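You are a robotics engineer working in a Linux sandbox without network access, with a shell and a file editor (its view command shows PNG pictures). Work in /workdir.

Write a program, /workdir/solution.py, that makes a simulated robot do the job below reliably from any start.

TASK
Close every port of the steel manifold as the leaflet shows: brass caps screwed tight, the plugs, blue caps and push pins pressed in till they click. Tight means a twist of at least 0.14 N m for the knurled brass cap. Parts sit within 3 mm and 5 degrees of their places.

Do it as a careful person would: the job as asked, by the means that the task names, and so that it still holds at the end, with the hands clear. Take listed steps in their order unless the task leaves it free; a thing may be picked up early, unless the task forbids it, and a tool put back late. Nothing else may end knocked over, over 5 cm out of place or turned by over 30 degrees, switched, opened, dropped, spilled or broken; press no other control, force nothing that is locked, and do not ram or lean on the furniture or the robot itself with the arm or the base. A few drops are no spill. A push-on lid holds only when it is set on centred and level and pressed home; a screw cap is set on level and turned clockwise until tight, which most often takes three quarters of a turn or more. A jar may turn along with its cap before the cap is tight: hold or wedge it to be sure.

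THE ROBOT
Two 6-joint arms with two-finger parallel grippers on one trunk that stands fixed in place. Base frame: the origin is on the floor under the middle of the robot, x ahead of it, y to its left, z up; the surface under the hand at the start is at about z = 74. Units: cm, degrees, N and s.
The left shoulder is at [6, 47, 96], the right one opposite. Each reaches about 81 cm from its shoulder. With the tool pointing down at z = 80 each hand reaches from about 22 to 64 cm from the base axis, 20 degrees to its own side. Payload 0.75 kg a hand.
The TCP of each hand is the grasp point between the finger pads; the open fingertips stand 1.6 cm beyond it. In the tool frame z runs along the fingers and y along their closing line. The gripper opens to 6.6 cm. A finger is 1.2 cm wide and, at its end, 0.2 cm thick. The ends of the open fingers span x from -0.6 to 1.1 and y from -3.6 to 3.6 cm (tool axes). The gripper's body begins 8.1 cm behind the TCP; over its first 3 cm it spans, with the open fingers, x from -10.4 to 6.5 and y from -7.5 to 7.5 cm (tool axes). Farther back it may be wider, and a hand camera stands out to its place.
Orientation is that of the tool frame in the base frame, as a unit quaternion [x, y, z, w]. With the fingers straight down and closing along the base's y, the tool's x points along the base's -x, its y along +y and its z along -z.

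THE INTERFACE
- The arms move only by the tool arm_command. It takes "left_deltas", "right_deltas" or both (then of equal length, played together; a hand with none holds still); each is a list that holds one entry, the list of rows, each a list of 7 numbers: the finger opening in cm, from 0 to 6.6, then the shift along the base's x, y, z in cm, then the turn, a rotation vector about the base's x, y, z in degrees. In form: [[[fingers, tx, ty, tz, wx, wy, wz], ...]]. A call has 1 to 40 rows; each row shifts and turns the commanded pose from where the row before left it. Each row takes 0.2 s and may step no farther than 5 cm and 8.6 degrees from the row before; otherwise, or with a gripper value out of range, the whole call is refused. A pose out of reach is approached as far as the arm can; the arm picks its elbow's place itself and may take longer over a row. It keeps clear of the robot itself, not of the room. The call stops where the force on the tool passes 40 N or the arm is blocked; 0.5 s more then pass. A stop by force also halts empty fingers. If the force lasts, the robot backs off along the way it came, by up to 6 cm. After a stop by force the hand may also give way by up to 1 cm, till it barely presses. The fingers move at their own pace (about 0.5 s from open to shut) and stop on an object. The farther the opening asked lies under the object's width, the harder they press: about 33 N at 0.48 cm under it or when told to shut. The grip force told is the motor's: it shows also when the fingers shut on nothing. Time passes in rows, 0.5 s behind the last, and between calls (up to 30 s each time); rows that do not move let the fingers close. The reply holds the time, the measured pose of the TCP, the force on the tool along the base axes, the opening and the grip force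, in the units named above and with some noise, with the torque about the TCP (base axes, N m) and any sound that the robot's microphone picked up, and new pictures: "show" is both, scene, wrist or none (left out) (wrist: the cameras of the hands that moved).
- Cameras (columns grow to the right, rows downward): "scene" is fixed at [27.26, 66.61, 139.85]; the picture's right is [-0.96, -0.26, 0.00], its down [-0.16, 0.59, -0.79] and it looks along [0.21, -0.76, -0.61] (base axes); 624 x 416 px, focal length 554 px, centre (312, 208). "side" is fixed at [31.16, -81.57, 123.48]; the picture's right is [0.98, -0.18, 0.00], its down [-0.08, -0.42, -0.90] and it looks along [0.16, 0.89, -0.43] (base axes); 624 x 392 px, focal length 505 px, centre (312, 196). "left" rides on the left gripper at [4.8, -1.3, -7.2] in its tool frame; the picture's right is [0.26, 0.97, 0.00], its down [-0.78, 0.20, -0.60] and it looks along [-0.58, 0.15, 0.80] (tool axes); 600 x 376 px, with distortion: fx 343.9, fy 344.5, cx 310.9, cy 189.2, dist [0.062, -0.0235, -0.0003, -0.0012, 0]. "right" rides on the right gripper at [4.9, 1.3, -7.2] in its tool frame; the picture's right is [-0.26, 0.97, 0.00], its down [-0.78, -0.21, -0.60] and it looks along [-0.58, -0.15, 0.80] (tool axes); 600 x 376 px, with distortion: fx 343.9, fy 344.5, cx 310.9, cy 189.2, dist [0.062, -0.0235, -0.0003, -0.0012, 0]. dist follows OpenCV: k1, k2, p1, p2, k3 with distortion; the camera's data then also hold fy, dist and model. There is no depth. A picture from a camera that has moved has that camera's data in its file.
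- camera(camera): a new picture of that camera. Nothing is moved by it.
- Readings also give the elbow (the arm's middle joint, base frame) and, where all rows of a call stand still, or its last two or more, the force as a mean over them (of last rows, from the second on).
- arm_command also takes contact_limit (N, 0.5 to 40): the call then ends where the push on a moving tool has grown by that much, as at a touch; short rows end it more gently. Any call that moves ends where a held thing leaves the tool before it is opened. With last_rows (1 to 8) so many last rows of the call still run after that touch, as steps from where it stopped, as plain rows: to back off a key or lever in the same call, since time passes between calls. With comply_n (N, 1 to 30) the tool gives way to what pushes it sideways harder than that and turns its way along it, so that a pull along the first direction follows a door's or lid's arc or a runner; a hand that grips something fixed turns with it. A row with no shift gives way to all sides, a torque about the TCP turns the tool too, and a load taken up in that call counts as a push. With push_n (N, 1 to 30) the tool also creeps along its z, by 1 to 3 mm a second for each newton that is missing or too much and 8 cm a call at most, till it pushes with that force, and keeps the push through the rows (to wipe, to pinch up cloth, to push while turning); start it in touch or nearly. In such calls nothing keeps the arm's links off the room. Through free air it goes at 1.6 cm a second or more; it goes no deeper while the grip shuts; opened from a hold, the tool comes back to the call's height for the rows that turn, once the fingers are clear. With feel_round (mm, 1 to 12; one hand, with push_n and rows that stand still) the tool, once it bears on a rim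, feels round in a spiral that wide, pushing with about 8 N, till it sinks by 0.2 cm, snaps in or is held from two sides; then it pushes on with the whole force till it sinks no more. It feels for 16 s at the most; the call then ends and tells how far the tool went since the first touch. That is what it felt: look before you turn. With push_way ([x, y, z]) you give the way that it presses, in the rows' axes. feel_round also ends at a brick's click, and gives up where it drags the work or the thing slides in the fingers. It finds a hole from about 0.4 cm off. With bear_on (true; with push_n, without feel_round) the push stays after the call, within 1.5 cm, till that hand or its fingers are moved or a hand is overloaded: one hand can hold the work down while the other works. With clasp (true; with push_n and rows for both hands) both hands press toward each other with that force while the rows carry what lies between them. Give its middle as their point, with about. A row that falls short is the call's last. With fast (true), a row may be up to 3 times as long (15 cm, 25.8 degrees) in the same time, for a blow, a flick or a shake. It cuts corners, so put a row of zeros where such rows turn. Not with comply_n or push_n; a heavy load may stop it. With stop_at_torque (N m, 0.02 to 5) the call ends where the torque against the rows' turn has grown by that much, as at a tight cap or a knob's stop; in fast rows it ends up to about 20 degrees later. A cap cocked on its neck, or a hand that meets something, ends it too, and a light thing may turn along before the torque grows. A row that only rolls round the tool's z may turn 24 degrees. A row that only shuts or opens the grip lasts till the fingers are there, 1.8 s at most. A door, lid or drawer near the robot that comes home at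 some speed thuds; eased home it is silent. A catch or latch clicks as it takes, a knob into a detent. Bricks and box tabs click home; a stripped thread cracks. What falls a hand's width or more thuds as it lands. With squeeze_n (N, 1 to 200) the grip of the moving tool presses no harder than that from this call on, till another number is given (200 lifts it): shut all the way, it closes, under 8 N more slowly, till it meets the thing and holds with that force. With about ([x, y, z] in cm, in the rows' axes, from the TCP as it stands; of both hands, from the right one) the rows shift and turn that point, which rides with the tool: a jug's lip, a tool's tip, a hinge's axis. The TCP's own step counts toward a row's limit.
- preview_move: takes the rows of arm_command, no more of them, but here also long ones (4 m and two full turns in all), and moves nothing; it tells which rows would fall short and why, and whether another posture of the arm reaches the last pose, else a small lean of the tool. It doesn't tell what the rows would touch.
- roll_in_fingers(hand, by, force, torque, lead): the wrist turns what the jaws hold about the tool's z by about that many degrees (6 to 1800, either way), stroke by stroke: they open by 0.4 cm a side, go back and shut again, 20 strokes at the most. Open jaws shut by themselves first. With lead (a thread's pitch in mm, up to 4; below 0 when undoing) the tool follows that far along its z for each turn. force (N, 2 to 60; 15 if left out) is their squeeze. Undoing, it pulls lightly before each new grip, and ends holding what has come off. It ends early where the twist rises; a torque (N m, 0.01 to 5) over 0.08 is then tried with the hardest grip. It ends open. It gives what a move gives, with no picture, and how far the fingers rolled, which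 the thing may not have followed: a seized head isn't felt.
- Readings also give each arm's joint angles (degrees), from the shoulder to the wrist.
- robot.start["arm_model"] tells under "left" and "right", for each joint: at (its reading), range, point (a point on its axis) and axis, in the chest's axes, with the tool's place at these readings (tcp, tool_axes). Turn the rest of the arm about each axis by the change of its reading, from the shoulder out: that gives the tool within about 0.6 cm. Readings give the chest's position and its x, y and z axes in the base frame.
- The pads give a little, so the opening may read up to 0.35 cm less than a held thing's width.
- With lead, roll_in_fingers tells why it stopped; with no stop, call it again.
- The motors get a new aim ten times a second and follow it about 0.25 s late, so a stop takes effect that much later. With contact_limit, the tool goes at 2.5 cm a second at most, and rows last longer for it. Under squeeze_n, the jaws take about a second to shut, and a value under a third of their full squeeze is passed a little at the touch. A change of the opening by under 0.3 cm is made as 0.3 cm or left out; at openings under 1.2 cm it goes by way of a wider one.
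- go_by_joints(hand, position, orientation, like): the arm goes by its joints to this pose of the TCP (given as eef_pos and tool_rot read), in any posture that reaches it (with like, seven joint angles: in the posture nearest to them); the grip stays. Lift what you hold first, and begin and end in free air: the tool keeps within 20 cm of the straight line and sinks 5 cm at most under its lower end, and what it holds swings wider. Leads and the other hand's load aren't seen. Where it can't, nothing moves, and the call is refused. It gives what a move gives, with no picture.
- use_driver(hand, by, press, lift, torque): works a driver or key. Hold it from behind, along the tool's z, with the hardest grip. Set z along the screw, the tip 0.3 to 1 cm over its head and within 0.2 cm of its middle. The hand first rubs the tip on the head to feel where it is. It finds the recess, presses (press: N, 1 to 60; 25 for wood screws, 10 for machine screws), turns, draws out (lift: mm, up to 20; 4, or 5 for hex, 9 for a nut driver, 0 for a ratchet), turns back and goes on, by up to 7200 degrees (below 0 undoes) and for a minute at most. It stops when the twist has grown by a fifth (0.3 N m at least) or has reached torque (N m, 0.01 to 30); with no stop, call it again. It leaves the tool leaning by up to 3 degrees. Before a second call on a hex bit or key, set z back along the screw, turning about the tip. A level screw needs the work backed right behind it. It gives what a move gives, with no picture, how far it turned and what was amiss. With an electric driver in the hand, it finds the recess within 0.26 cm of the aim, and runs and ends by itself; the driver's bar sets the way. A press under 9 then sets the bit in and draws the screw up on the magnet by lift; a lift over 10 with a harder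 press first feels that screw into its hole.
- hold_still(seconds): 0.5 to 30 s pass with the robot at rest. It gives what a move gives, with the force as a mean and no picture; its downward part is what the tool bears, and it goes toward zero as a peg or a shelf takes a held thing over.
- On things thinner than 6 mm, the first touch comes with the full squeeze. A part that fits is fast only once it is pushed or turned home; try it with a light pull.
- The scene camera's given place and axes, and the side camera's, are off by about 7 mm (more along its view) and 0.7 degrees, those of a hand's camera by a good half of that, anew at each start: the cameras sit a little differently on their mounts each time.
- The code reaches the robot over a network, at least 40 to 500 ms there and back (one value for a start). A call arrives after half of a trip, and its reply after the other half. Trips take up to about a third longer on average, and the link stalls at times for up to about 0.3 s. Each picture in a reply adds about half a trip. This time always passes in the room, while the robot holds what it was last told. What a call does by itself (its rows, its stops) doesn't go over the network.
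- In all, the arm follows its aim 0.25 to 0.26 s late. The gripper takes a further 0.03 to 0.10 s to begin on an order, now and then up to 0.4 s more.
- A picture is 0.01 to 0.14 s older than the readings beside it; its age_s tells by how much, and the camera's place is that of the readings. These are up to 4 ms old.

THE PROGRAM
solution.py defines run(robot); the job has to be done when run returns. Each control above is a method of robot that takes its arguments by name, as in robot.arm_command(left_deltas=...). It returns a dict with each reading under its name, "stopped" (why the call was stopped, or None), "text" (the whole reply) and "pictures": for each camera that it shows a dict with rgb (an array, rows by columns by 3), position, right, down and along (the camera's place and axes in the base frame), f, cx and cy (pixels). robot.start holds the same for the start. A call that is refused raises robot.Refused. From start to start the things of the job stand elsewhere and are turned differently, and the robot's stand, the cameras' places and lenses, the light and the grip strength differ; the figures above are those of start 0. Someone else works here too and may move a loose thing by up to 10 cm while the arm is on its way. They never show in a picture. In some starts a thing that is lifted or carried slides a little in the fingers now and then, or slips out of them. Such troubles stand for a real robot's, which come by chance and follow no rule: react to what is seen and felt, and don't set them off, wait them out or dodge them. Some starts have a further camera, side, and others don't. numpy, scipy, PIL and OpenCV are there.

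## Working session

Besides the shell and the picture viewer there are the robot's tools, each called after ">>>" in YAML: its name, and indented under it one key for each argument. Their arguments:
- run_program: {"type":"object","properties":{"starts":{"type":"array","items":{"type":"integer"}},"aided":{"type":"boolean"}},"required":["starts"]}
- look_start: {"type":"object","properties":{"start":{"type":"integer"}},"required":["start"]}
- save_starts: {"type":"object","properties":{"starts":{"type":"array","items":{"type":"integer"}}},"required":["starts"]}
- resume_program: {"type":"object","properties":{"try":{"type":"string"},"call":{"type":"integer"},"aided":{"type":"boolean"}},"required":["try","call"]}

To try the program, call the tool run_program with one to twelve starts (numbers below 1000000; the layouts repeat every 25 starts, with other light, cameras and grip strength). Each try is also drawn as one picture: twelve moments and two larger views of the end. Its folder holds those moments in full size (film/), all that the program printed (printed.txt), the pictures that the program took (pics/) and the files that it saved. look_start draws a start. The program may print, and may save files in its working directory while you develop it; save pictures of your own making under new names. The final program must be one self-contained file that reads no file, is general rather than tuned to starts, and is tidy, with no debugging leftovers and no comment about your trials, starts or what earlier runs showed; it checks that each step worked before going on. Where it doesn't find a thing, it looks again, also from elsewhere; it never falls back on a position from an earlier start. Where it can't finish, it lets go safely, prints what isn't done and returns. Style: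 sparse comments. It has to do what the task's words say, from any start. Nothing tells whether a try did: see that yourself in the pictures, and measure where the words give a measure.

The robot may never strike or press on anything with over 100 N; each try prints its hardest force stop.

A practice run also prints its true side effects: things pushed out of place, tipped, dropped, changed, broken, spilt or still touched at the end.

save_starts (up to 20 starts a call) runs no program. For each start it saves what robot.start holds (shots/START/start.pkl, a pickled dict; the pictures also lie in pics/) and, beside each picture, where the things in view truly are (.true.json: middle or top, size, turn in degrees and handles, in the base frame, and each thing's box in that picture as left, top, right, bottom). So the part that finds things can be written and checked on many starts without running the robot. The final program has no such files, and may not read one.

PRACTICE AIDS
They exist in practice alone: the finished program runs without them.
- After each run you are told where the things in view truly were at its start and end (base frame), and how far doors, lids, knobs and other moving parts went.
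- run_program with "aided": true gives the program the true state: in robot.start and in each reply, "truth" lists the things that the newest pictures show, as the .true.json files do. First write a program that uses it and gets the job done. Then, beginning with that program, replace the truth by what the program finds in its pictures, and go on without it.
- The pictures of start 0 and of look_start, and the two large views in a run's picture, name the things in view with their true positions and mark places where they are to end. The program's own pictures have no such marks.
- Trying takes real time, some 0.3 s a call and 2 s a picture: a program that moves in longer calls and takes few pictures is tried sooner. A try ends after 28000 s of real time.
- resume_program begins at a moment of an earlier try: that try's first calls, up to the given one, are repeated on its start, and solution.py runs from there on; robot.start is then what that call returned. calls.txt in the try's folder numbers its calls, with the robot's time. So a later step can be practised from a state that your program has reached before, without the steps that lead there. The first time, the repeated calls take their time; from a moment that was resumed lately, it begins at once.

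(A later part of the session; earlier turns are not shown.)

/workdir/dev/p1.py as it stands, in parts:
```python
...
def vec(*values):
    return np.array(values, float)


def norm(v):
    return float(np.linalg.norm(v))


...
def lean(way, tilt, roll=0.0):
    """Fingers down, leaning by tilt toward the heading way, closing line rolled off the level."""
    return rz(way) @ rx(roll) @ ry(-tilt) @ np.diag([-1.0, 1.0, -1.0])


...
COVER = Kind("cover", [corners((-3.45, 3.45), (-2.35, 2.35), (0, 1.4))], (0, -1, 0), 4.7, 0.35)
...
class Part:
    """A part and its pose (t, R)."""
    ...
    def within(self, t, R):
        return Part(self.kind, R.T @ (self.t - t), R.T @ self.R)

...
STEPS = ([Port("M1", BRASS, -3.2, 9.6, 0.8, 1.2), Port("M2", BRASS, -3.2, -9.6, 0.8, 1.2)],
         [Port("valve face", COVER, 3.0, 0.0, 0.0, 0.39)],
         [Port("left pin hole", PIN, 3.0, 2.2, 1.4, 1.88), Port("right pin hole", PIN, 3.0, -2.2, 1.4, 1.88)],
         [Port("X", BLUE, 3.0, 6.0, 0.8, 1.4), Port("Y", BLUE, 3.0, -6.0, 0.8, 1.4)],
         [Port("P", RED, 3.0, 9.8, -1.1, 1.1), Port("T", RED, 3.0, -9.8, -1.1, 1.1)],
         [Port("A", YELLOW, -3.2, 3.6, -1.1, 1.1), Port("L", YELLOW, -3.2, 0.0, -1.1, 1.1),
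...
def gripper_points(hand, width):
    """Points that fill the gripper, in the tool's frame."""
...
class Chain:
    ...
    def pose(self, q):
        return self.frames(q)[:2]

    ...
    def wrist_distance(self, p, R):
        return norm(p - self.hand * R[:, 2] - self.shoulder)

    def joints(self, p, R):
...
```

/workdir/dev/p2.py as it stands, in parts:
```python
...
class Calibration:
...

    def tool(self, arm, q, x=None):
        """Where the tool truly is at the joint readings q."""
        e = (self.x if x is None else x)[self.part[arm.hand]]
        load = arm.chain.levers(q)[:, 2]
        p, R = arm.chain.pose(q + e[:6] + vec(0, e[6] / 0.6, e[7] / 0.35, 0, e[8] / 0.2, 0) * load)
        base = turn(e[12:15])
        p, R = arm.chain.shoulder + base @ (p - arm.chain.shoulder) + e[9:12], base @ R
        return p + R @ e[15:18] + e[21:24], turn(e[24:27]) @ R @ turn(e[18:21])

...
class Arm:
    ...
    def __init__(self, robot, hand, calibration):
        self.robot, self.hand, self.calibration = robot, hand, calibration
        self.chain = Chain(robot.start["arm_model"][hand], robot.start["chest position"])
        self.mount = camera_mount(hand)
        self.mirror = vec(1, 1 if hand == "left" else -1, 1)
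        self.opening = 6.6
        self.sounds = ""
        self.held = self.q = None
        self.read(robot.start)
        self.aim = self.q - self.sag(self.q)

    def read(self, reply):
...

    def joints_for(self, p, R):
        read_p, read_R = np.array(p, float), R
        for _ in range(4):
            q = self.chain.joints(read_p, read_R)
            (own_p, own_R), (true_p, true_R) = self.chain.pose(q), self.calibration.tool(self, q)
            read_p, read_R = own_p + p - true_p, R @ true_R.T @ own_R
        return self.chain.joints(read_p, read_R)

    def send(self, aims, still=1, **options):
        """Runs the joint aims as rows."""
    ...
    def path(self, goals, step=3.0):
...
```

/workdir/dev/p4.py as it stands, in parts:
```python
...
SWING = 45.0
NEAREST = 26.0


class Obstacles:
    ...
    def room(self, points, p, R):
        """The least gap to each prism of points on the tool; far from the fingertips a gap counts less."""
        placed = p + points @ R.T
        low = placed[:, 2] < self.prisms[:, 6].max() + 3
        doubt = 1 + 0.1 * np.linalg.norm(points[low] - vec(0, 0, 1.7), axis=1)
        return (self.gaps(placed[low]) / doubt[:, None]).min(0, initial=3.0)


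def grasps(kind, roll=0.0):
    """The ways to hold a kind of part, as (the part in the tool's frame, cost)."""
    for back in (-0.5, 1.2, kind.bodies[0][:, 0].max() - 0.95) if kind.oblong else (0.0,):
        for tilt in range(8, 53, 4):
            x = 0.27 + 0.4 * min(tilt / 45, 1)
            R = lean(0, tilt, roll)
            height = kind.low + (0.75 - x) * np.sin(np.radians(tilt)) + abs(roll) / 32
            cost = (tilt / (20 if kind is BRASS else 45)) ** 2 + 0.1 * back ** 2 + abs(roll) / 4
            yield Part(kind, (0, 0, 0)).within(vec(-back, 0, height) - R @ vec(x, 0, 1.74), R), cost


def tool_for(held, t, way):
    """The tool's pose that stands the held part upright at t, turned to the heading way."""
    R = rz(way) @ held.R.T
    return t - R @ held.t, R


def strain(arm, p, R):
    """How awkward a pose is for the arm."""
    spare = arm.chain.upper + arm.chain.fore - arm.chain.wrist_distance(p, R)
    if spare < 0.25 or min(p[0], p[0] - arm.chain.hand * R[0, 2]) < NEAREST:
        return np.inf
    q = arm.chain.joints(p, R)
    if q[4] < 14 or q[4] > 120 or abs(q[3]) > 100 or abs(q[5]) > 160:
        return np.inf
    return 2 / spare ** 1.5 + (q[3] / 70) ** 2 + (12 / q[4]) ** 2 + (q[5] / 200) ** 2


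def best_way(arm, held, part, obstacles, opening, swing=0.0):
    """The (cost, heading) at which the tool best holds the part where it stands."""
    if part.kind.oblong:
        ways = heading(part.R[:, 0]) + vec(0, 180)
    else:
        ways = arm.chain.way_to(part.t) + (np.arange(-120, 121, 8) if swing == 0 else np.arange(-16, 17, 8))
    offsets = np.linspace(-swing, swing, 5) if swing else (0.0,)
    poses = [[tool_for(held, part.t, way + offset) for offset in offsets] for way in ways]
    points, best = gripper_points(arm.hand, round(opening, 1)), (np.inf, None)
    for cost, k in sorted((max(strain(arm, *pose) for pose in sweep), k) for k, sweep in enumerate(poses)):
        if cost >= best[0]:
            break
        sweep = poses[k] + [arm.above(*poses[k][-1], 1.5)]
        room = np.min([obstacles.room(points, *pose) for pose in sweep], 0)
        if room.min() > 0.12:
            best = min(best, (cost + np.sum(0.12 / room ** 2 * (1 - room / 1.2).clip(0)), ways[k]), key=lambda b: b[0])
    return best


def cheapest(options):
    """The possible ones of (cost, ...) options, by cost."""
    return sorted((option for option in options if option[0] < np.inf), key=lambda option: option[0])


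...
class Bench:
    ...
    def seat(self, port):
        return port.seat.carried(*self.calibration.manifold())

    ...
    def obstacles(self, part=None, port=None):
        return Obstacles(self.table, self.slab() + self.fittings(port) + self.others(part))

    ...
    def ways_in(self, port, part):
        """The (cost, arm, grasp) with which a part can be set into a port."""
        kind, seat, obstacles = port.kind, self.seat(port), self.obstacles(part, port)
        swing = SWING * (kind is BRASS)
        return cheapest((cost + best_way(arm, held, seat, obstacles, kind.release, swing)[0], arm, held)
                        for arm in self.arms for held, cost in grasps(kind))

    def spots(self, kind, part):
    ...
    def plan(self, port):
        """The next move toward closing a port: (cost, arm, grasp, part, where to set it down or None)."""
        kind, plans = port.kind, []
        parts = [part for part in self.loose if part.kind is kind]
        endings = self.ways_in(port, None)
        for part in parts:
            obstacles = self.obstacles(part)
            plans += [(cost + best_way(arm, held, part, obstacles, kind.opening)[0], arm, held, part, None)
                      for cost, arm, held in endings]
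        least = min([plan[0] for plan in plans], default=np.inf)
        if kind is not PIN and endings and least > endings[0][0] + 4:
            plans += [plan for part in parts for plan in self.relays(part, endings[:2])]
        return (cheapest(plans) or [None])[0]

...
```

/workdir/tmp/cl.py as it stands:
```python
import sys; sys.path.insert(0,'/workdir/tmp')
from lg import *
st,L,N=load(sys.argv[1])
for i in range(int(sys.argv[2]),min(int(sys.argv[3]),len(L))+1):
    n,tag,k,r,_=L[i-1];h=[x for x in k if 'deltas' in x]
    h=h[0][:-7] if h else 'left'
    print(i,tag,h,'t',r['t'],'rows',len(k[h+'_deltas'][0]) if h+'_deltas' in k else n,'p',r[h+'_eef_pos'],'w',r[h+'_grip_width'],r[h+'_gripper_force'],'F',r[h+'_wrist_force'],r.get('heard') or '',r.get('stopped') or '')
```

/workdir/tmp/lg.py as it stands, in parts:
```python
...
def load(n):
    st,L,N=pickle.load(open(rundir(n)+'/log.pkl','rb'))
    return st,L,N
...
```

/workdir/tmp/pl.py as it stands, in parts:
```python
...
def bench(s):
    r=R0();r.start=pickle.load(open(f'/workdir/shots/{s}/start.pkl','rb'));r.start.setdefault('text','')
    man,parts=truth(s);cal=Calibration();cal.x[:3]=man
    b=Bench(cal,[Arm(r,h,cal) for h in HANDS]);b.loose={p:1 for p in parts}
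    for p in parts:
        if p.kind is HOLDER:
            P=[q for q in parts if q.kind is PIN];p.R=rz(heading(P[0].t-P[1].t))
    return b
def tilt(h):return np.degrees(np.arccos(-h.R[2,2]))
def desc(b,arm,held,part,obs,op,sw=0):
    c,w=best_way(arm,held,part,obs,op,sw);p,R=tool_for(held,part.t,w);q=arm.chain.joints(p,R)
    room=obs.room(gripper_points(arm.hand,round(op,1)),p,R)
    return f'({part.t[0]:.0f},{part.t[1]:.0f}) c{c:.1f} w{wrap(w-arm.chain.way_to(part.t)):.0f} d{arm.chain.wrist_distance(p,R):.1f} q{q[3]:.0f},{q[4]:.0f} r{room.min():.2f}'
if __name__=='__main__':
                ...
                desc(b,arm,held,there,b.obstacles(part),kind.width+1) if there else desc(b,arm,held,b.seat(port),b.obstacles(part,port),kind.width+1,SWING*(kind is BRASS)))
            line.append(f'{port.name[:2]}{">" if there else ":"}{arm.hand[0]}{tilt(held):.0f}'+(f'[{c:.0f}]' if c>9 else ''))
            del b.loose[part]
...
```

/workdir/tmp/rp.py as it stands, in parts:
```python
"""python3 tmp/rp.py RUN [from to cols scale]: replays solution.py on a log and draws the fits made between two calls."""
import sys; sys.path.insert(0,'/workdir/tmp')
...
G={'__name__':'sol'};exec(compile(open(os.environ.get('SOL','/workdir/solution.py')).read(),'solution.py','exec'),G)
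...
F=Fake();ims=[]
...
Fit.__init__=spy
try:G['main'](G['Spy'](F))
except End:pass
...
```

```bash
cd /workdir; cat > tmp/sd <<'EOF'
#!/bin/bash
# tmp/sd RUN[_start] lo hi [grep]
r=${1%%_*}; s=${1#*_}; [ "$s" = "$1" ] && s='*'
awk -v lo=$2 -v hi=$3 '{n=substr($1,2)+0; if(n>=lo&&n<=hi)print}' /workdir/runs/$(printf %03d $r)_start$s/said.txt | grep -E "${4:-.}" | sed -E 's/ +/ /g; s/\[ /[/g; s/ \]/]/g; s/; the commanded.*//' | cut -c1-${W:-190}
EOF
chmod +x tmp/sd; tmp/sd 16 65 170; tmp/sd 16 316 400; python3 tmp/cl.py 16 364 371
```

```text
[66] held 1 58 0.62 [-0. -0.02 -0.01 -0.04 -1.22 -0.01] at [38.11 11.07 77.46] TRUE-me [0.08 -0.03 -0.07] z[77.3, 79.1] yaw -65.0 tilt 0
[70] held 1 59 0.63 [-0. 0. 0.01 -0.12 -0.86 0.02] at [53.41 10.08 83.7] TRUE-me [0.13 -0.09 -0.11] z[83.4, 85.4] yaw -10.0 tilt 4
[70] manifold fit 28 0.93 [-0.04 0.07 -0.04 0.06 0.03 0.01]
[72] held 1 60 0.65 [0. -0.01 -0. -0.13 0.57 0.01] at [52.91 9.91 82.78] TRUE-me [0.09 -0.1 -0.09] z[82.5, 84.5] yaw -10.0 tilt 3
[72] manifold fit 32 0.94 [-0.05 0.08 -0.03 0.11 -0.02 0.03]
[74] held 1 63 0.68 [0.01 -0. 0.04 -0.12 -0.37 0.01] at [52.76 9.95 81.49] TRUE-me [0.07 0.08 -0.06] z[81.2, 83.1] yaw -6.0 tilt 1
[74] manifold fit 45 0.96 [0.03 -0.01 -0.04 0.03 -0.01 0.04]
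[76] held 2.5 60 0.65 [-0. 0. 0.01 -0.54 0.58 0.18] at [52.62 9.86 80.98] TRUE-me [0.08 -0.01 -0.15] z[80.7, 82.5] yaw -6.0 tilt 1
[76] manifold fit 54 0.92 [-0. 0.02 -0.01 0.04 -0. -0.02]
[77] entry [0. -0.07 1.22]
[78] lower 0.88 [-0.07 0.01 1.01] [15.09 -12.78 -3.21] 
[79] lower 0.55 [-0.02 -0.07 1.01] [-13. 11.25 1.15] 
[80] stroke 0 0.04 [-0. -0.06 0.65] [-11.22 7.82 3.37] None
[87] stroke 1 0.07 [0. -0.12 0.56] [-13.53 9.7 2.42] None
[94] stroke 2 0.07 [0.02 -0.13 0.51] [-10.56 7.4 1.55] None
[101] stroke 3 0.04 [-0. -0.11 0.65] [-9.23 6.01 2.39] None
[108] stroke 4 0.05 [-0.01 -0.07 0.24] [-6.29 2.68 -0.11] None
[115] stroke 5 0.09 [0.03 -0.24 0.5] [-13.66 9.69 3.05] None
[122] stroke 6 0.05 [0.04 -0.26 0.52] [-5.25 2.65 4.23] None
[129] stroke 7 0.05 [0.01 -0.14 0.33] [-13.34 9.22 2.84] None
[136] stroke 8 0.0 [-0.01 -0.21 0.09] [-8.55 5.51 0.36] None
[143] stroke 9 0.07 [0.01 -0.09 0.19] [-5.59 3.32 0.23] None
[150] stroke 10 0.07 [-0. -0.1 0.21] [-13.94 10.05 2.95] None
[157] stroke 11 0.27 [0.01 -0.07 -0.12] [-9.73 5.93 -0.09] None
[164] stroke 12 0.27 [-0.02 0.17 -0.17] [-14.33 9.55 0.03] None
[164] home True [-0.02 0.17 -0.17]
[167] M1 True 75 0.81 [0.02 -0.02 0.11] TRUE-me [-0.02 0.02 -0.12] z[79.3, 81.1] yaw -9.0 tilt 0
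[167] PLAN M2 6.91 left 8.0 [44.33 18.88 74.02] [37. 2. 74.16]
[322] sink 3.2 85 0.91 [-0.02 -0.04 -0.06 0. -0. -0.01] at [52.08 21.77 74.05] TRUE-me [-0. -0. 0.06] z[74.0, 75.4] yaw -89.0 tilt 0
[324] sink 1.7 93 0.96 [-0.01 -0.04 -0.06 0. -0. 0.07] at [52.07 21.73 74.05] TRUE-me [0. 0.04 0.06] z[74.0, 75.4] yaw -89.0 tilt 0
[326] sink 0.7 93 0.94 [0.01 0.02 -0.07 0. -0. -0.2] at [52.09 21.75 74.05] TRUE-me [-0.01 0.01 0.07] z[74.0, 75.4] yaw -89.0 tilt 0
[328] sink 0 90 0.88 [-0.01 -0.02 -0.07 0. -0. 0.16] at [52.08 21.73 74.04] TRUE-me [-0. 0.04 0.07] z[74.0, 75.4] yaw -89.0 tilt 0
[330] gripped 4.62 off [-0.04 0. -0.01] [-0.11 0.04 -0.19]
[332] held 1 72 0.92 [-0. -0.01 -0. -0.11 0.24 0.01] at [52.4 21.47 77.17] TRUE-me [-0.03 0.1 0.04] z[77.1, 78.6] yaw -90.0 tilt 0
[337] held 1 74 0.95 [0.01 -0. -0. -0.03 -0.09 0.01] at [33.77 10.16 77.38] TRUE-me [-0.01 0.11 0.14] z[77.0, 79.1] yaw -59.0 tilt 5
[339] held 1 72 0.92 [-0.02 -0. 0.01 -0.03 0.21 -0.02] at [33.31 10.06 76.04] TRUE-me [0.03 0.14 0.07] z[75.8, 77.6] yaw -59.0 tilt 3
[341] held 1 73 0.94 [-0.01 0. 0. -0.04 0.08 -0.02] at [33.19 10.09 75.15] TRUE-me [-0.06 0.12 0.06] z[75.0, 76.6] yaw -59.0 tilt 2
[343] held 1 74 0.92 [-0. 0. 0. -0.03 0.05 -0.] at [33.1 9.98 74.74] TRUE-me [-0.08 0.14 0.07] z[74.7, 76.2] yaw -59.0 tilt 1
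[347] PLAN valve face 12.38 right 48.0 [33. 10. 74.11] None
[354] sink 3.2 82 0.99 [-0.06 0.12 -0.06 -0. -0. -0.14] at [32.98 10.17 74.05] TRUE-me [0.03 -0.04 0.06] z[74.0, 75.4] yaw -59.0 tilt 0
[356] sink 1.7 137 0.91 [-0. 0.02 -0.06 -0. -0. 0.14] at [32.98 10.19 74.05] TRUE-me [0.03 -0.06 0.06] z[74.0, 75.4] yaw -59.0 tilt 0
[358] sink 0.7 123 0.82 [0. -0.01 -0.03 -0. -0. -0.16] at [32.98 10.18 74.08] TRUE-me [0.03 -0.05 0.03] z[74.0, 75.4] yaw -59.0 tilt 0
[360] sink 0 136 0.91 [-0.01 0.01 -0.05 -0. -0. -0.07] at [32.98 10.2 74.06] TRUE-me [0.04 -0.07 0.05] z[74.0, 75.4] yaw -59.0 tilt 0
[362] gripped 4.65 off [0.08 0. 0.07] [0.46 0.14 -0.16]
[364] held 1 105 0.81 [-0.1 -0. -0.05 -0.09 0.15 -0.16] at [33.06 10.03 77.14] TRUE-me [0.07 -0.01 -0.03] z[77.0, 78.5] yaw -60.0 tilt 1
[368] held 1 91 0.69 [-0.01 -0.02 0.01 0.26 -0.07 0.12] at [58.41 0.72 82.18] TRUE-me [0.02 -0.1 -0.17] z[81.6, 83.6] yaw -90.0 tilt 4
[368] manifold fit 105 0.77 [-0.02 0.05 0.11 0.04 -0.13 0.08]
[370] held 1 107 0.81 [0. -0.01 0.01 0.28 0.17 0.1] at [58.33 0.59 81.05] TRUE-me [-0.02 -0.01 -0.07] z[80.7, 82.6] yaw -90.0 tilt 3
[370] manifold fit 107 0.76 [0. 0.04 0.02 0.02 0.01 -0.04]
[371] TROUBLE valve face the right arm was stopped: stopped in row 4 (right hand): the force on the tool passed its limit at 40 N (the readings are from after the stop)
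364 pick cover right t 688.9 rows 1 p [35.33, 7.91, 79.67] w 4.65 33.2 F [8.7, 10.2, -7.0]  
365 fit valve face right t 690.4 rows 4 p [35.21, 7.88, 83.65] w 4.65 33.2 F [8.1, 8.9, -5.9]  
366 fit valve face right t 693.1 rows 11 p [59.06, -2.3, 86.79] w 4.65 33.5 F [0.7, 0.4, 1.5]  
367 fit valve face right t 694.5 rows 4 p [59.0, -2.21, 84.76] w 4.65 33.0 F [-16.5, -9.3, 3.4]  
368 fit valve face right t 695.2 rows 1 p [59.0, -2.21, 84.76] w 4.65 33.0 F [-14.9, -7.7, 2.0]  
369 fit valve face right t 696.5 rows 3 p [58.92, -2.22, 83.82] w 4.65 33.4 F [-16.6, -7.6, 2.3]  
370 fit valve face right t 697.3 rows 1 p [58.92, -2.22, 83.82] w 4.65 32.7 F [-15.4, -8.5, 3.4]  
371 fit valve face right t 698.6 rows 4 p [59.55, -2.12, 85.31] w 4.65 33.5 F [9.9, 6.6, -0.5]  stopped in row 4 (right hand): the force on the tool passed its limit at 40 N (the readings are from after the stop); the commanded pose is now the measured one
```

View /workdir/runs/016_start3/film.png

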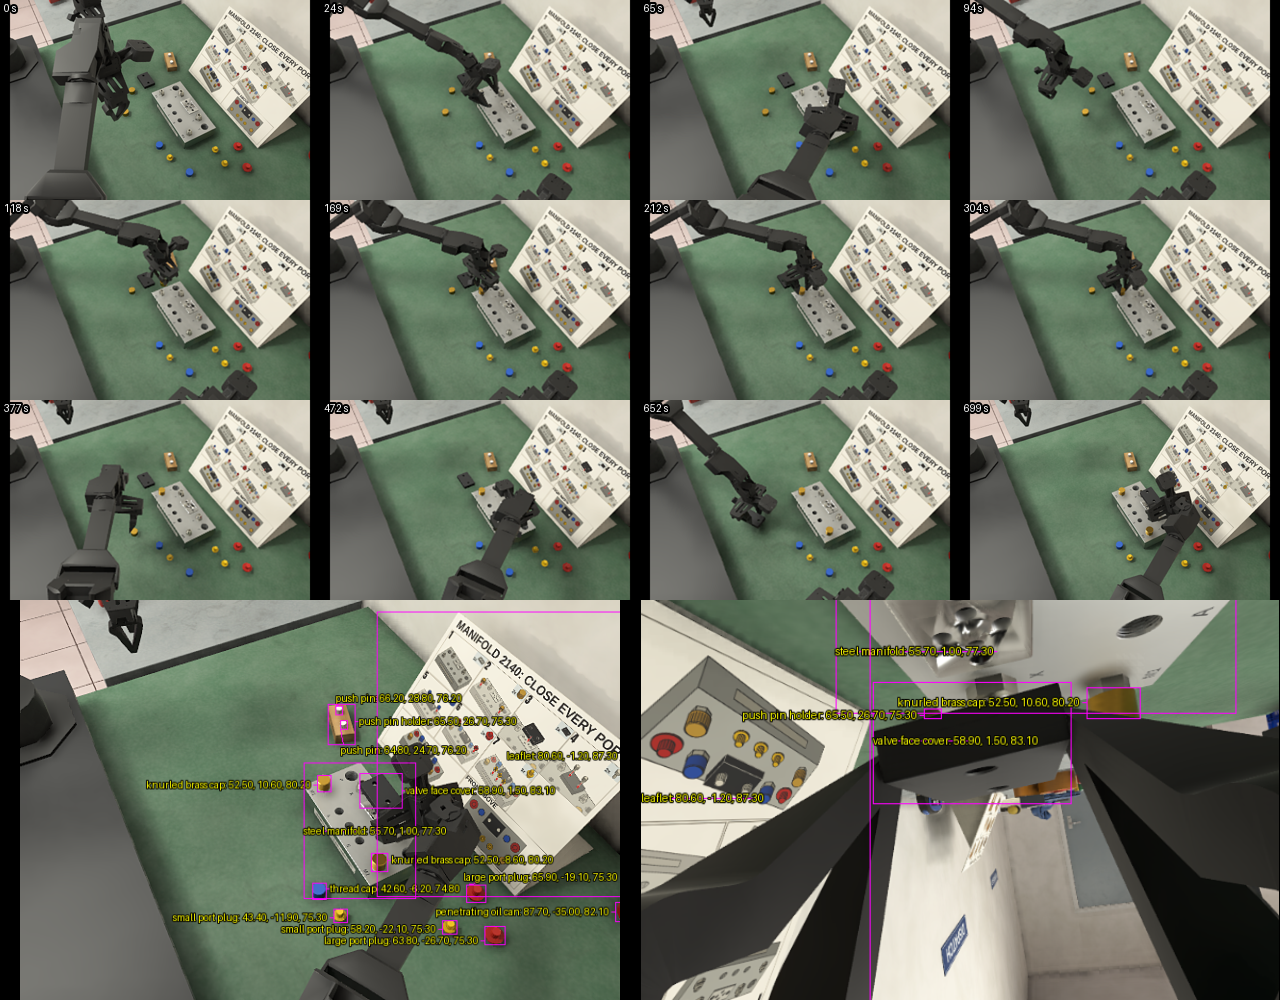

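```bash
cd /workdir; cat > tmp/q.py <<'EOF'
import sys; sys.path.insert(0,'/workdir/tmp')
from lg import *
st,L,N=load(16)
for i in range(366,372):
    r=L[i-1][3];print(i,r['right_joint angles'],r['right_wrist_force'],r['right_torque'])
print(L[370][3]['text'][:1500])
D=[]
for run in (13,14,16):
  st,L,N=load(run)
  for n,tag,k,r,_ in L:
    for h in('left','right'):
        if h+'_deltas' in k and 'push' not in tag:D.append((r[h+'_joint angles'][3]-11.23,np.linalg.norm(r[h+'_wrist_force'])))
D=np.array(D)
for lo in (0,10,15,20,25,30,35,40,50,60,80):
    m=(D[:,0]>lo)&(D[:,0]<lo+(5 if lo<40 else 10))
    if m.any():print(lo,m.sum(),np.percentile(D[m,1],[50,90,100]).round(1))
EOF
python3 tmp/q.py
```

```text
366 [29.2, 60.8, 0.0, 43.6, 57.5, 51.5, -83.2] [0.7, 0.4, 1.5] [-0.11, 0.08, 0.06]
367 [29.2, 65.1, 0.0, 37.9, 54.7, 54.6, -79.6] [-16.5, -9.3, 3.4] [0.08, -0.11, -0.01]
368 [29.2, 65.1, 0.0, 37.9, 54.7, 54.6, -79.6] [-14.9, -7.7, 2.0] [0.05, -0.1, -0.03]
369 [29.2, 66.7, 0.0, 36.0, 53.9, 55.6, -78.5] [-16.6, -7.6, 2.3] [0.08, -0.11, -0.01]
370 [29.2, 66.8, 0.0, 36.0, 53.9, 55.6, -78.5] [-15.4, -8.5, 3.4] [0.08, -0.09, -0.03]
371 [29.0, 67.6, 0.0, 31.6, 52.5, 57.5, -76.0] [9.9, 6.6, -0.5] [-0.12, 0.08, 0.05]
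t: 698.6
left_eef_pos: [31.16, 41.47, 100.12]
left_tool_rot: [0.15, 0.988, 0.029, -0.002]
left_wrist_force: [2.7, -0.1, 1.0]
left_mean force: [1.92, -1.36, 0.1]
left_torque: [0.03, 0.14, -0.05]
left_grip_width: 5.74
left_gripper_force: 0.0
left_joint angles: [14.9, -17.5, 0.0, 119.8, -3.3, 78.5, -1.6]
left_elbow: [2.8, 47.9, 126.39]
right_eef_pos: [59.55, -2.12, 85.31]
right_tool_rot: [-0.601, 0.66, 0.307, 0.331]
right_wrist_force: [9.9, 6.6, -0.5]
right_mean force: [-32.99, -17.58, 10.97]
right_torque: [-0.12, 0.08, 0.05]
right_grip_width: 4.65
right_gripper_force: 33.5
right_joint angles: [29.0, 67.6, 0.0, 31.6, 52.5, 57.5, -76.0]
right_elbow: [32.3, -32.49, 101.9]
right joints allow a turn about the tool's z of: [250.0, -100.0]
chest position: [0.0, -0.0, 95.99]
chest axes: [[1.0, 0.0, 0.0], [0.0, 1.0, 0.0], [0.0, 0.0, 1.0]]
stops so far: 1, the hardest at 40 N
stopped in row 4 (right hand): the force on the tool passed its limit at 40 N (the readings are from after the stop); the commanded pose is now the measured one
20 4 [14.9 18.3 18.4]
25 30 [15.3 18.2 19.2]
30 96 [15.4 18.4 20.4]
35 96 [13.6 18.5 21.7]
40 196 [13.4 17.7 19.9]
50 37 [11.6 14.6 19.8]
60 42 [ 9.8 10.9 13.9]
80 64 [ 7.4  9.4 10.1]
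```

```bash
cd /workdir; cat > tmp/q.py <<'EOF'
import sys; sys.path.insert(0,'/workdir/tmp')
sys.argv=['','16']
src=open('tmp/rp.py').read().replace("try:G['main']","""A=G['Arm'];send=A.send
def spy2(self,aims,*a,**k):
    if F.i>=365 and aims:
        print(F.i+1,'aim',np.array(aims[-1]),'now',self.q,'true',self.chain.joints(*self.pose()))
    return send(self,aims,*a,**k)
A.send=spy2
try:G['main']""")
exec(src)
print(st['arm_model']['right']['range'])
EOF
python3 tmp/q.py 2>&1 | grep -v '^ ' | cut -c1-230
```

```text
Traceback (most recent call last):
sol.Trouble: the right arm was stopped: stopped in row 4 (right hand): the force on the tool passed its limit at 40 N (the readings are from after the stop); the commanded pose is now the measured one
[167] M1 True 75 0.81 [ 0.02 -0.02  0.11] TRUE-me [-0.02  0.02 -0.12] z[79.3, 81.1] yaw -9.0 tilt 0
[315] M2 True 74 0.77 [-0.05  0.03  0.16] TRUE-me [ 0.05 -0.03 -0.17] z[79.3, 81.1] yaw -72.0 tilt 0
366 aim [ 29.1   60.88  42.12  57.42  51.73 -83.14] now [ 48.91  52.88  62.37  56.93  57.09 -93.68] true [ 48.87  53.06  61.93  53.98  59.84 -97.37]
367 aim [ 28.9   63.77  38.43  55.34  53.69 -80.26] now [ 29.17  60.74  43.64  57.48  51.45 -83.21] true [ 29.13  60.75  43.46  54.55  54.13 -87.01]
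369 aim [ 28.75  66.61  34.16  53.42  55.98 -77.61] now [ 29.17  65.    37.99  54.68  54.56 -79.69] true [ 29.06  65.08  37.94  51.82  57.21 -83.54]
371 aim [ 28.56  69.63  29.54  52.04  58.29 -75.19] now [ 29.17  66.59  36.3   54.03  55.44 -78.54] true [ 29.02  66.64  36.32  51.18  58.1  -82.49]
[371] TROUBLE valve face the right arm was stopped: stopped in row 4 (right hand): the force on the tool passed its limit at 40 N (the readings are from after the stop); the commanded pose is now the measured one
[[-175.0, 175.0], [-104.0, 70.0], [0.0, 0.0], [2.0, 178.0], [-175.0, 175.0], [-105.0, 126.0], [-175.0, 175.0]]
```

```bash
cd /workdir; cat > tmp/q.py <<'EOF'
import sys; sys.path.insert(0,'/workdir/tmp')
from pl import *
b=bench(0);port=STEPS[1][0];b.closed+=STEPS[0];obs=b.obstacles(None,port);arm=b.arms[0];seat=b.seat(port)
for roll,yaw in((0,0),(-3,0),(-6,0),(-9,0),(0,3),(0,6),(0,9)):
 for back in(1.2,2.5):
  out=[]
  for t in (28,34,40,46,52,56):
      x=0.27+0.4*min(t/45,1);R=lean(yaw,t,roll);p=vec(-back,0,.35+(0.75-x)*np.sin(np.radians(t))+2.35*abs(np.sin(np.radians(roll))))-R@vec(x,0,1.74);held=Part(COVER,(0,0,0)).within(p,R)
      p,R=tool_for(held,seat.t,-90);d=arm.chain.wrist_distance(p,R);q=arm.chain.joints(p,R)
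      out.append(f'{t}: d{d:.1f} q{q[1]:.1f} r{obs.room(gripper_points("left",5.7),p,R).min():.2f}')
  print(roll,yaw,back,' | '.join(out))
EOF
python3 tmp/q.py; python3 tmp/lg.py 16 3 .7 354 360 364 368 370 328
```

```text
0 0 1.2 28: d63.3 q76.6 r0.26 | 34: d62.3 q77.6 r0.26 | 40: d61.3 q78.8 r0.26 | 46: d60.5 q76.9 r0.26 | 52: d59.8 q72.7 r0.26 | 56: d59.5 q72.0 r0.09
0 0 2.5 28: d62.6 q76.6 r0.26 | 34: d61.6 q77.6 r0.26 | 40: d60.7 q78.8 r0.26 | 46: d59.9 q71.4 r0.24 | 52: d59.2 q69.7 r0.02 | 56: d58.9 q69.5 r0.00
-3 0 1.2 28: d64.2 q76.6 r0.23 | 34: d63.1 q77.5 r0.23 | 40: d62.1 q78.7 r0.23 | 46: d61.2 q80.1 r0.23 | 52: d60.4 q77.8 r0.23 | 56: d60.0 q75.2 r0.23
-3 0 2.5 28: d63.5 q76.5 r0.23 | 34: d62.4 q77.5 r0.23 | 40: d61.4 q78.7 r0.23 | 46: d60.6 q78.9 r0.23 | 52: d59.9 q72.9 r0.15 | 56: d59.5 q71.9 r0.01
-6 0 1.2 28: d65.0 q76.5 r0.20 | 34: d63.9 q77.5 r0.20 | 40: d62.8 q78.7 r0.20 | 46: d61.9 q80.0 r0.20 | 52: d61.1 q81.6 r0.20 | 56: d60.6 q82.7 r0.20
-6 0 2.5 28: d64.4 q76.5 r0.20 | 34: d63.2 q77.5 r0.20 | 40: d62.2 q78.7 r0.20 | 46: d61.3 q80.0 r0.20 | 52: d60.5 q78.5 r0.20 | 56: d60.1 q75.2 r0.11
-9 0 1.2 28: d65.9 q76.6 r0.17 | 34: d64.7 q77.5 r0.17 | 40: d63.6 q78.6 r0.17 | 46: d62.6 q80.0 r0.17 | 52: d61.7 q81.5 r0.17 | 56: d61.2 q82.7 r0.17
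-9 0 2.5 28: d65.2 q76.6 r0.17 | 34: d64.1 q77.5 r0.17 | 40: d63.0 q78.6 r0.17 | 46: d62.0 q80.0 r0.17 | 52: d61.1 q81.6 r0.17 | 56: d60.6 q82.7 r0.17
0 3 1.2 28: d62.9 q76.6 r0.26 | 34: d61.8 q77.6 r0.26 | 40: d60.7 q78.8 r0.26 | 46: d59.8 q71.1 r0.26 | 52: d59.1 q69.1 r0.26 | 56: d58.6 q68.7 r0.09
0 3 2.5 28: d62.2 q76.6 r0.26 | 34: d61.1 q77.6 r0.26 | 40: d60.0 q71.2 r0.26 | 46: d59.2 q67.9 r0.26 | 52: d58.4 q66.8 r0.02 | 56: d58.1 q66.6 r0.00
0 6 1.2 28: d62.5 q76.6 r0.26 | 34: d61.3 q77.6 r0.26 | 40: d60.1 q71.9 r0.26 | 46: d59.2 q67.9 r0.26 | 52: d58.3 q66.3 r0.26 | 56: d57.9 q66.1 r0.13
0 6 2.5 28: d61.8 q76.6 r0.26 | 34: d60.6 q76.3 r0.26 | 40: d59.5 q67.9 r0.26 | 46: d58.5 q65.4 r0.26 | 52: d57.7 q64.4 r0.02 | 56: d57.3 q64.3 r0.00
0 9 1.2 28: d62.1 q76.6 r0.26 | 34: d60.8 q77.6 r0.26 | 40: d59.6 q68.5 r0.26 | 46: d58.5 q65.4 r0.26 | 52: d57.6 q64.1 r0.26 | 56: d57.1 q63.9 r0.24
0 9 2.5 28: d61.4 q76.5 r0.26 | 34: d60.1 q70.4 r0.26 | 40: d58.9 q65.4 r0.26 | 46: d57.9 q63.2 r0.26 | 52: d57.0 q62.3 r0.12 | 56: d56.5 q62.3 r0.04
```

View /workdir/tmp/a.png

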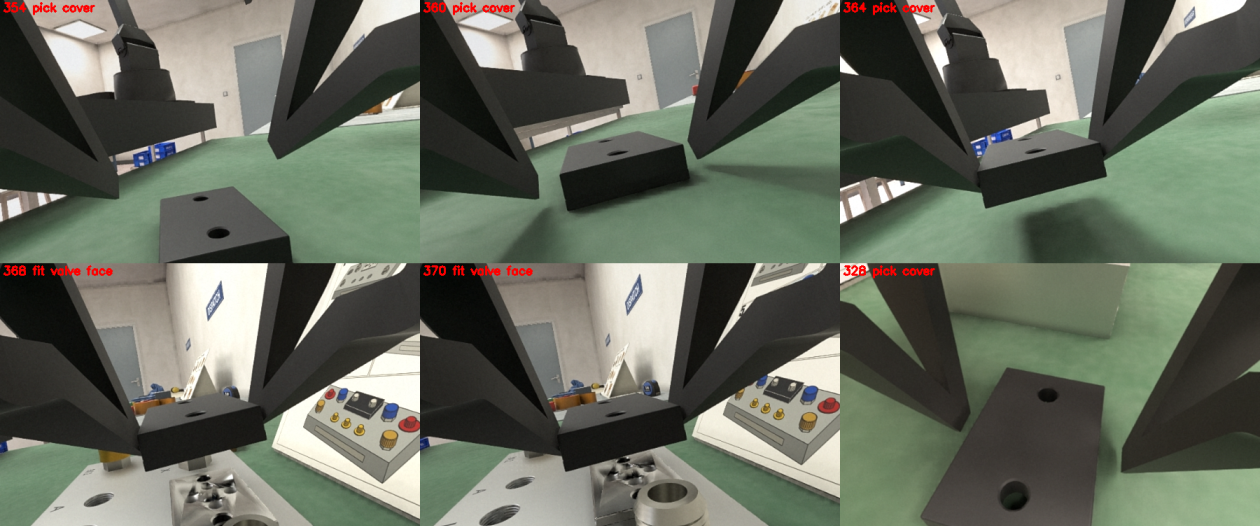

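```bash
cd /workdir/dev; python3 - <<'EOF'
s=open('p4.py').read()
a=s.index('def strain'); b=s.index('def best_way')
s=s[:a]+'''def strain(arm, p, R):
    """How awkward a pose is for the arm."""
    q = arm.chain.joints(p, R)
    if not 14 < q[4] < 120 or abs(q[3]) > 100 or abs(q[5]) > 160 or q[2] < arm.chain.CRANK + 5 \\
            or min(p[0], p[0] - arm.chain.hand * R[0, 2]) < NEAREST:
        return np.inf
    if q[1] > 58:
        read = arm.joints_for(p, R, 1)
        q[1:3] = read[1] + max(arm.calibration.joint_offsets(arm)[1], 0), read[2]
    spare, bend = SHOULDER_LIMIT - q[1], q[2] - arm.chain.CRANK
    if spare < 0.8 or bend < 16:
        return np.inf
    return 6 / spare + (30 / bend) ** 3 + (q[3] / 70) ** 2 + (12 / q[4]) ** 2 + (q[5] / 200) ** 2


'''+s[b:]
s=s.replace('NEAREST = 26.0','NEAREST = 26.0\nSHOULDER_LIMIT = 70.0')
s=s.replace("+ abs(roll) / 32","+ (kind.width / 2 + 1) * np.radians(abs(roll))")
s=s.replace('''        return cheapest((cost + best_way(arm, held, seat, obstacles, kind.release, swing)[0], arm, held)
                        for arm in self.arms for held, cost in grasps(kind))''','''        return cheapest((cost + best_way(arm, held, seat, obstacles, kind.release, swing)[0], arm, held)
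                        for arm in self.arms for roll in ((-7, -4, 0, 4, 7) if kind is COVER else (0,))
                        for held, cost in grasps(kind, roll))''')
s=s.replace("+ abs(roll) / 4","+ abs(roll) / 3")
s=s.replace('''        endings = self.ways_in(port, None)''','''        endings = self.ways_in(port, None)[:12]''')
open('p4.py','w').write(s)
s=open('p2.py').read()
s=s.replace('''    def joints_for(self, p, R):
        read_p, read_R = np.array(p, float), R
        for _ in range(4):''','''    def joints_for(self, p, R, rounds=4):
        read_p, read_R = np.array(p, float), R
        for _ in range(rounds):''')
s=s.replace('''    def tool(self, arm, q, x=None):''','''    def joint_offsets(self, arm):
        return self.x[self.part[arm.hand]][:6]

    def tool(self, arm, q, x=None):''')
open('p2.py','w').write(s)
s=open('../tmp/pl.py').read()
s=s.replace("q{q[3]:.0f},{q[4]:.0f}","q{q[1]:.1f},{q[3]:.0f},{q[4]:.0f}").replace("{tilt(held):.0f}'+(","{tilt(held):.0f}'+(f'r{np.degrees(held.R[1,2]):.0f}' if abs(held.R[1,2])>.01 else '')+(")
open('../tmp/pl.py','w').write(s)
EOF
cd ..; cat > tmp/q.py <<'EOF'
import sys; sys.path.insert(0,'/workdir/tmp')
from pl import *
b=bench(0);port=STEPS[1][0];b.closed+=STEPS[0]
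for cost,arm,held in b.ways_in(port,None)[:8]:print(round(cost,1),arm.hand,tilt(held).round(),np.degrees(held.R[1,2]).round(),held.t,desc(b,arm,held,b.seat(port),b.obstacles(None,port),5.7))
EOF
python3 tmp/q.py; (python3 tmp/pl.py $(seq 0 12) > tmp/o1.txt & python3 tmp/pl.py $(seq 13 24) > tmp/o2.txt; wait; cat tmp/o1.txt tmp/o2.txt)
```

```text
8.5 left 41.0 7.0 [-0.75 -0.1   3.99] (59,1) c4.8 w-49 d58.9 q64.9,-38,55 r0.29
8.5 left 48.0 7.0 [ 0.47 -0.1   3.18] (59,1) c4.9 w-49 d58.6 q66.0,-50,52 r0.29
8.7 left 44.0 7.0 [ 0.36 -0.1   3.16] (59,1) c5.2 w-49 d59.0 q66.6,-43,54 r0.29
9.0 left 44.0 7.0 [-0.57 -0.1   4.06] (59,1) c5.1 w-49 d58.4 q64.2,-45,53 r0.26
9.3 left 37.0 7.0 [-0.93 -0.1   3.89] (59,1) c5.7 w-49 d59.4 q66.4,-32,58 r0.28
9.8 left 44.0 4.0 [-0.69 -0.05  3.94] (59,1) c6.9 w-49 d59.1 q67.1,-44,57 r0.27
10.5 left 41.0 7.0 [ 0.24 -0.1   3.15] (59,1) c7.2 w-49 d59.5 q67.9,-37,57 r0.29
11.6 left 52.0 7.0 [ 0.57 -0.1   3.19] (59,1) c7.8 w-49 d58.3 q66.0,-56,52 r0.17
0 M1:l8 M2>l8 M2:r12 va:l41r7[12] ri:l40 le:l36 X:l40 Y:r32 P>r32 P:l24 T>r50r18[17] T:r24 A:r36 L:r28 B:r24 11s
1 M1:l8 M2>l8 M2:r16 va:l41r7[12] ri:l40 le:l44[12] X:l36 Y:r32 P>r20 P:l24 T:r48 A:r36 L:r28 B:r24 10s
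2 M1:l8 M2>l8 M2:r12 va:l41r7[12] ri:l40 le:l32 X>r12 X:l28 Y:r32 P>r16 P:l24 T:r36 A:r36 L:r28 B:r40 15s
3 M1:l8 M2:r28 va:l41r7[12] ri:l40 le:l32 X:l32 Y:r32 P>r20 P:l24 T:r32 A:r36 L:r28 B:r24 6s
4 M1:l8 M2>l8 M2:r16 va:l41r7[12] ri:l40 le:l32 X>r8 X:l28 Y:r32 P>r24 P:l24 T:r32 A:l36 L:r28 B:r20 15s
5 M1:l8 M2>l8 M2:r16 va:l41r7[12] ri:l40 le:l40 X:l36 Y:r32 P>r16 P:l24 T:r32 A:r36 L:r28 B:r24 8s
6 M1:l8 M2>l8 M2:r16 va:l41r7[12] ri:l40 le:l36 X:l32 Y:r32 P>r28 P:l24 T:r32 A:r36 L:r28 B:r24 9s
7 M1:l8 M2>l8 M2:r16 va:l41r7[12] ri:l40 le:l36 X>r12 X:l28 Y:r32 P>r24 P:l24 T:r32 A:l28 L:r28 B:r20 12s
8 M1:l12 M2>l8 M2:r12 va:l41r7[12] ri:l40 le:l36 X:l44 Y:r32 P>r20 P:l24 T:r40 A:r36 L:r28 B:r24 9s
9 M1:l8 M2>l8 M2:r16 va:l41r7[13] ri:l40 le:l32 X:l36 Y:r32 P>r20 P:l24 T:r48 A:r36 L:r28 B:r20 10s
10 M1:l32 M2>l8 M2:r8 va>l16[13] va:r36 le:l52[14] right pin hole:NONE X:r36 Y:r16 P>r16 P:l36 T:r28 A:r20 L:r20 B:r36 12s
11 M1:l8 M2>l8 M2:r16 va:l41r7[12] ri:l40 le:l32 X:l36 Y:r28 P>r44 P:l24 T:NONE A:l36 L:r28 B:r24 8s
12 M1:l8 M2>l8 M2:r12 va:l41r7[12] ri:l40 le:l36 X:l40 Y:r32 P>r16 P:l24 T:r32 A:r36 L:r28 B:r20 9s
13 M1:l8 M2>l8 M2:r12 va:l41r7[12] ri:l40 le:l36 X:l44 Y:r32 P>r16 P:l24 T:r32 A:r36 L:r28 B:r24 10s
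14 M1:l12 M2>l8 M2:r16 va:l41r7[12] ri:l40 le:l32 X:l32 Y:r32 P>r20 P:l24 T:r28 A:r36 L:r28 B:r24 10s
15 M1:l12 M2>l8 M2:r16 va:l41r7[12] ri:l40 le:l36 X>r8 X:l28 Y:r32 P>r24 P:l24 T:r36 A:l36 L:r28 B:r24 15s
16 M1:l8 M2:r32 va:l41r7[13] ri:l40 le:l32 X>r8 X:l28 Y:r32 P>r28 P:l24 T:r36 A:r36 L:r28 B:r24 13s
17 M1:l8 M2>l8 M2:r12 va:l41r7[12] ri:l40 le:l32 X:l40 Y:r32 P>r24 P:l24 T:r28 A:r36 L:r28 B:r24 10s
18 M1:l8 M2>l8 M2:r12 va:l41r7[12] ri:l40 le:l36 X>r8 X:l28 Y:r32 P>r28 P:l24 T>r45r10[14] T:r24 A:r36 L:r28 B:r36 13s
19 M1:l8 M2:r32 va:l41r7[12] ri:l40 le:l36 X:l48 Y:r32 P>r24 P:l24 T:r40 A:r36 L:r28 B:r24 11s
20 M1:l8 M2>l8 M2:r12 va:l41r7[13] ri:l40 le:l36 X:l40 Y:r32 P>r24 P:l24 T:r28 A:r36 L:r28 B:r24 10s
21 M1:l8 M2>l8 M2:r16 va:l41r7[12] ri:l40 le:l32 X:l36 Y:r28 P>r24 P:l24 T:r36 A:r36 L:r28 B:r20 9s
22 M1:l12 M2>l8 M2:r12 va:l41r7[12] ri:l40 le:l32 X:l44 Y:r32 P>r28 P:l24 T:r40 A:r36 L:r28 B:r24 8s
23 M1:l8 M2>l8 M2:r12 va:l41r7[12] ri:l40 le:l32 X:l48 Y:r32 P>r20 P:l24 T:r28 A:r36 L:r28 B:r24 15s
24 M1:l8 M2>l8 M2:r12 va:l41r7[13] ri:l40 le:l36 X:l32 Y:r32 P>r28 P:l24 T:r32 A:r36 L:r28 B:r24 10s
```

```bash
cd /workdir/dev; ./mk p1.py p2.py p3.py p4.py p5.py
```

```text
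(no output)
```

>>> run_program:
  starts: [3]
  aided: true

```text
start 3: the program ran to its end; ended at 1315 s after 789 calls; force stops 1, the hardest at 40 N; side effects: none; picture: runs/017_start3/film.png
truly, at the start (base frame, cm): valve face cover middle [51.8, 22.6, 74.7], turned -89.0 degrees; large port plug middle [65.9, -19.1, 75.3], turned -84.0 degrees; large port plug middle [63.8, -26.7, 75.3], turned -103.0 degrees; small port plug middle [43.4, -11.9, 75.3], turned -103.0 degrees; small port plug middle [58.2, -22.1, 75.3], turned -64.0 degrees; small port plug middle [58.4, -16.5, 75.3], turned -106.0 degrees; thread cap middle [42.6, -6.2, 74.8], turned -80.0 degrees; thread cap middle [46.4, -19.3, 74.8], turned -99.0 degrees; knurled brass cap middle [37.9, 11.7, 74.9], turned -65.0 degrees; knurled brass cap middle [44.4, 20.0, 74.9], turned -79.0 degrees; push pin middle [66.2, 28.8, 76.2], turned -108.0 degrees; push pin middle [64.8, 24.7, 76.2], turned -108.0 degrees; steel manifold middle [55.7, 1.0, 77.3], turned -90.0 degrees; push pin holder middle [65.5, 26.7, 75.3], turned -108.0 degrees
truly, at the end (base frame, cm): valve face cover middle [58.7, 1.0, 79.2], turned -90.0 degrees; large port plug middle [58.7, -8.8, 78.7], turned -59.0 degrees; large port plug middle [58.7, 10.8, 78.7], turned -52.0 degrees; small port plug middle [52.5, -2.6, 78.7], turned -102.0 degrees; small port plug middle [52.5, 1.0, 78.7], turned -44.0 degrees; small port plug middle [52.5, 4.6, 78.7], turned -97.0 degrees; thread cap middle [58.7, 7.0, 80.2], turned -69.0 degrees; thread cap middle [58.7, -5.0, 80.2], turned -7.0 degrees; knurled brass cap middle [52.5, 10.6, 80.2], turned -10.0 degrees; knurled brass cap middle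 [52.5, -8.6, 80.2], turned -71.0 degrees; push pin middle [58.7, 3.2, 79.6], turned -125.0 degrees; push pin middle [59.9, -2.8, 79.9], turned 127.0 degrees; push pin holder middle [65.6, 26.6, 75.3], turned -108.0 degrees
[181] M1 True 72 0.74 [ 0.03 -0.02  0.11] TRUE-me [-0.03  0.02 -0.12] z[79.3, 81.1] yaw -10.0 tilt 0
[329] M2 True 78 0.81 [-0.1  -0.01  0.14] TRUE-me [ 0.1   0.01 -0.15] z[79.3, 81.1] yaw -71.0 tilt 0
[366] valve face True 82 0.85 [-0.03  0.01 -0.  ] TRUE-me [ 0.03 -0.01  0.  ] z[78.5, 79.9] yaw -90.0 tilt 0
[378] TROUBLE right pin hole the push pin is no longer where it was
[382] after TRUE-me [ 0.46 -0.63 -2.11] z[74.7, 77.7] yaw -108.0 tilt 0 tool [66.1  28.46 78.74]
[393] TROUBLE right pin hole the push pin is no longer where it was
[397] after TRUE-me [ 0.72  0.31 -2.07] z[74.7, 77.7] yaw -108.0 tilt 0 tool [64.39 23.43 78.7 ]
[438] right pin hole False 2 0.04 [-0.03 -0.03  0.16] TRUE-me [ 1.21 -1.58  0.22] z[78.1, 81.7] yaw 127.0 tilt 30
[478] left pin hole True 45 0.87 [-0.04  0.03  0.13] TRUE-me [ 0.04 -0.02 -0.05] z[78.1, 81.2] yaw -125.0 tilt 1
[517] X True 75 0.78 [ 0.07 -0.05 -0.01] TRUE-me [-0.07  0.05  0.06] z[79.3, 81.0] yaw -69.0 tilt 0
[558] Y True 71 0.76 [0.03 0.   0.04] TRUE-me [-0.03 -0.    0.01] z[79.3, 81.0] yaw -7.0 tilt 0
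[629] P True 40 0.82 [ 0.04 -0.01 -0.07] TRUE-me [-0.04  0.01  0.09] z[77.4, 80.0] yaw -52.0 tilt 0
[670] T True 36 0.8 [ 0.03 -0.02  0.04] TRUE-me [-0.03 -0.08 -0.02] z[77.4, 80.1] yaw -59.0 tilt 3
[710] A True 37 0.82 [-0.   -0.01  0.04] TRUE-me [ 0.    0.01 -0.02] z[77.4, 80.0] yaw -98.0 tilt 1
[748] L True 42 0.93 [0.01 0.   0.02] TRUE-me [-0.01 -0.    0.  ] z[77.4, 79.9] yaw -44.0 tilt 0
[787] B True 33 0.87 [ 0.01 -0.   -0.  ] TRUE-me [-0.01  0.    0.02] z[77.4, 80.0] yaw -102.0 tilt 1
calls 789 cpu 28
```

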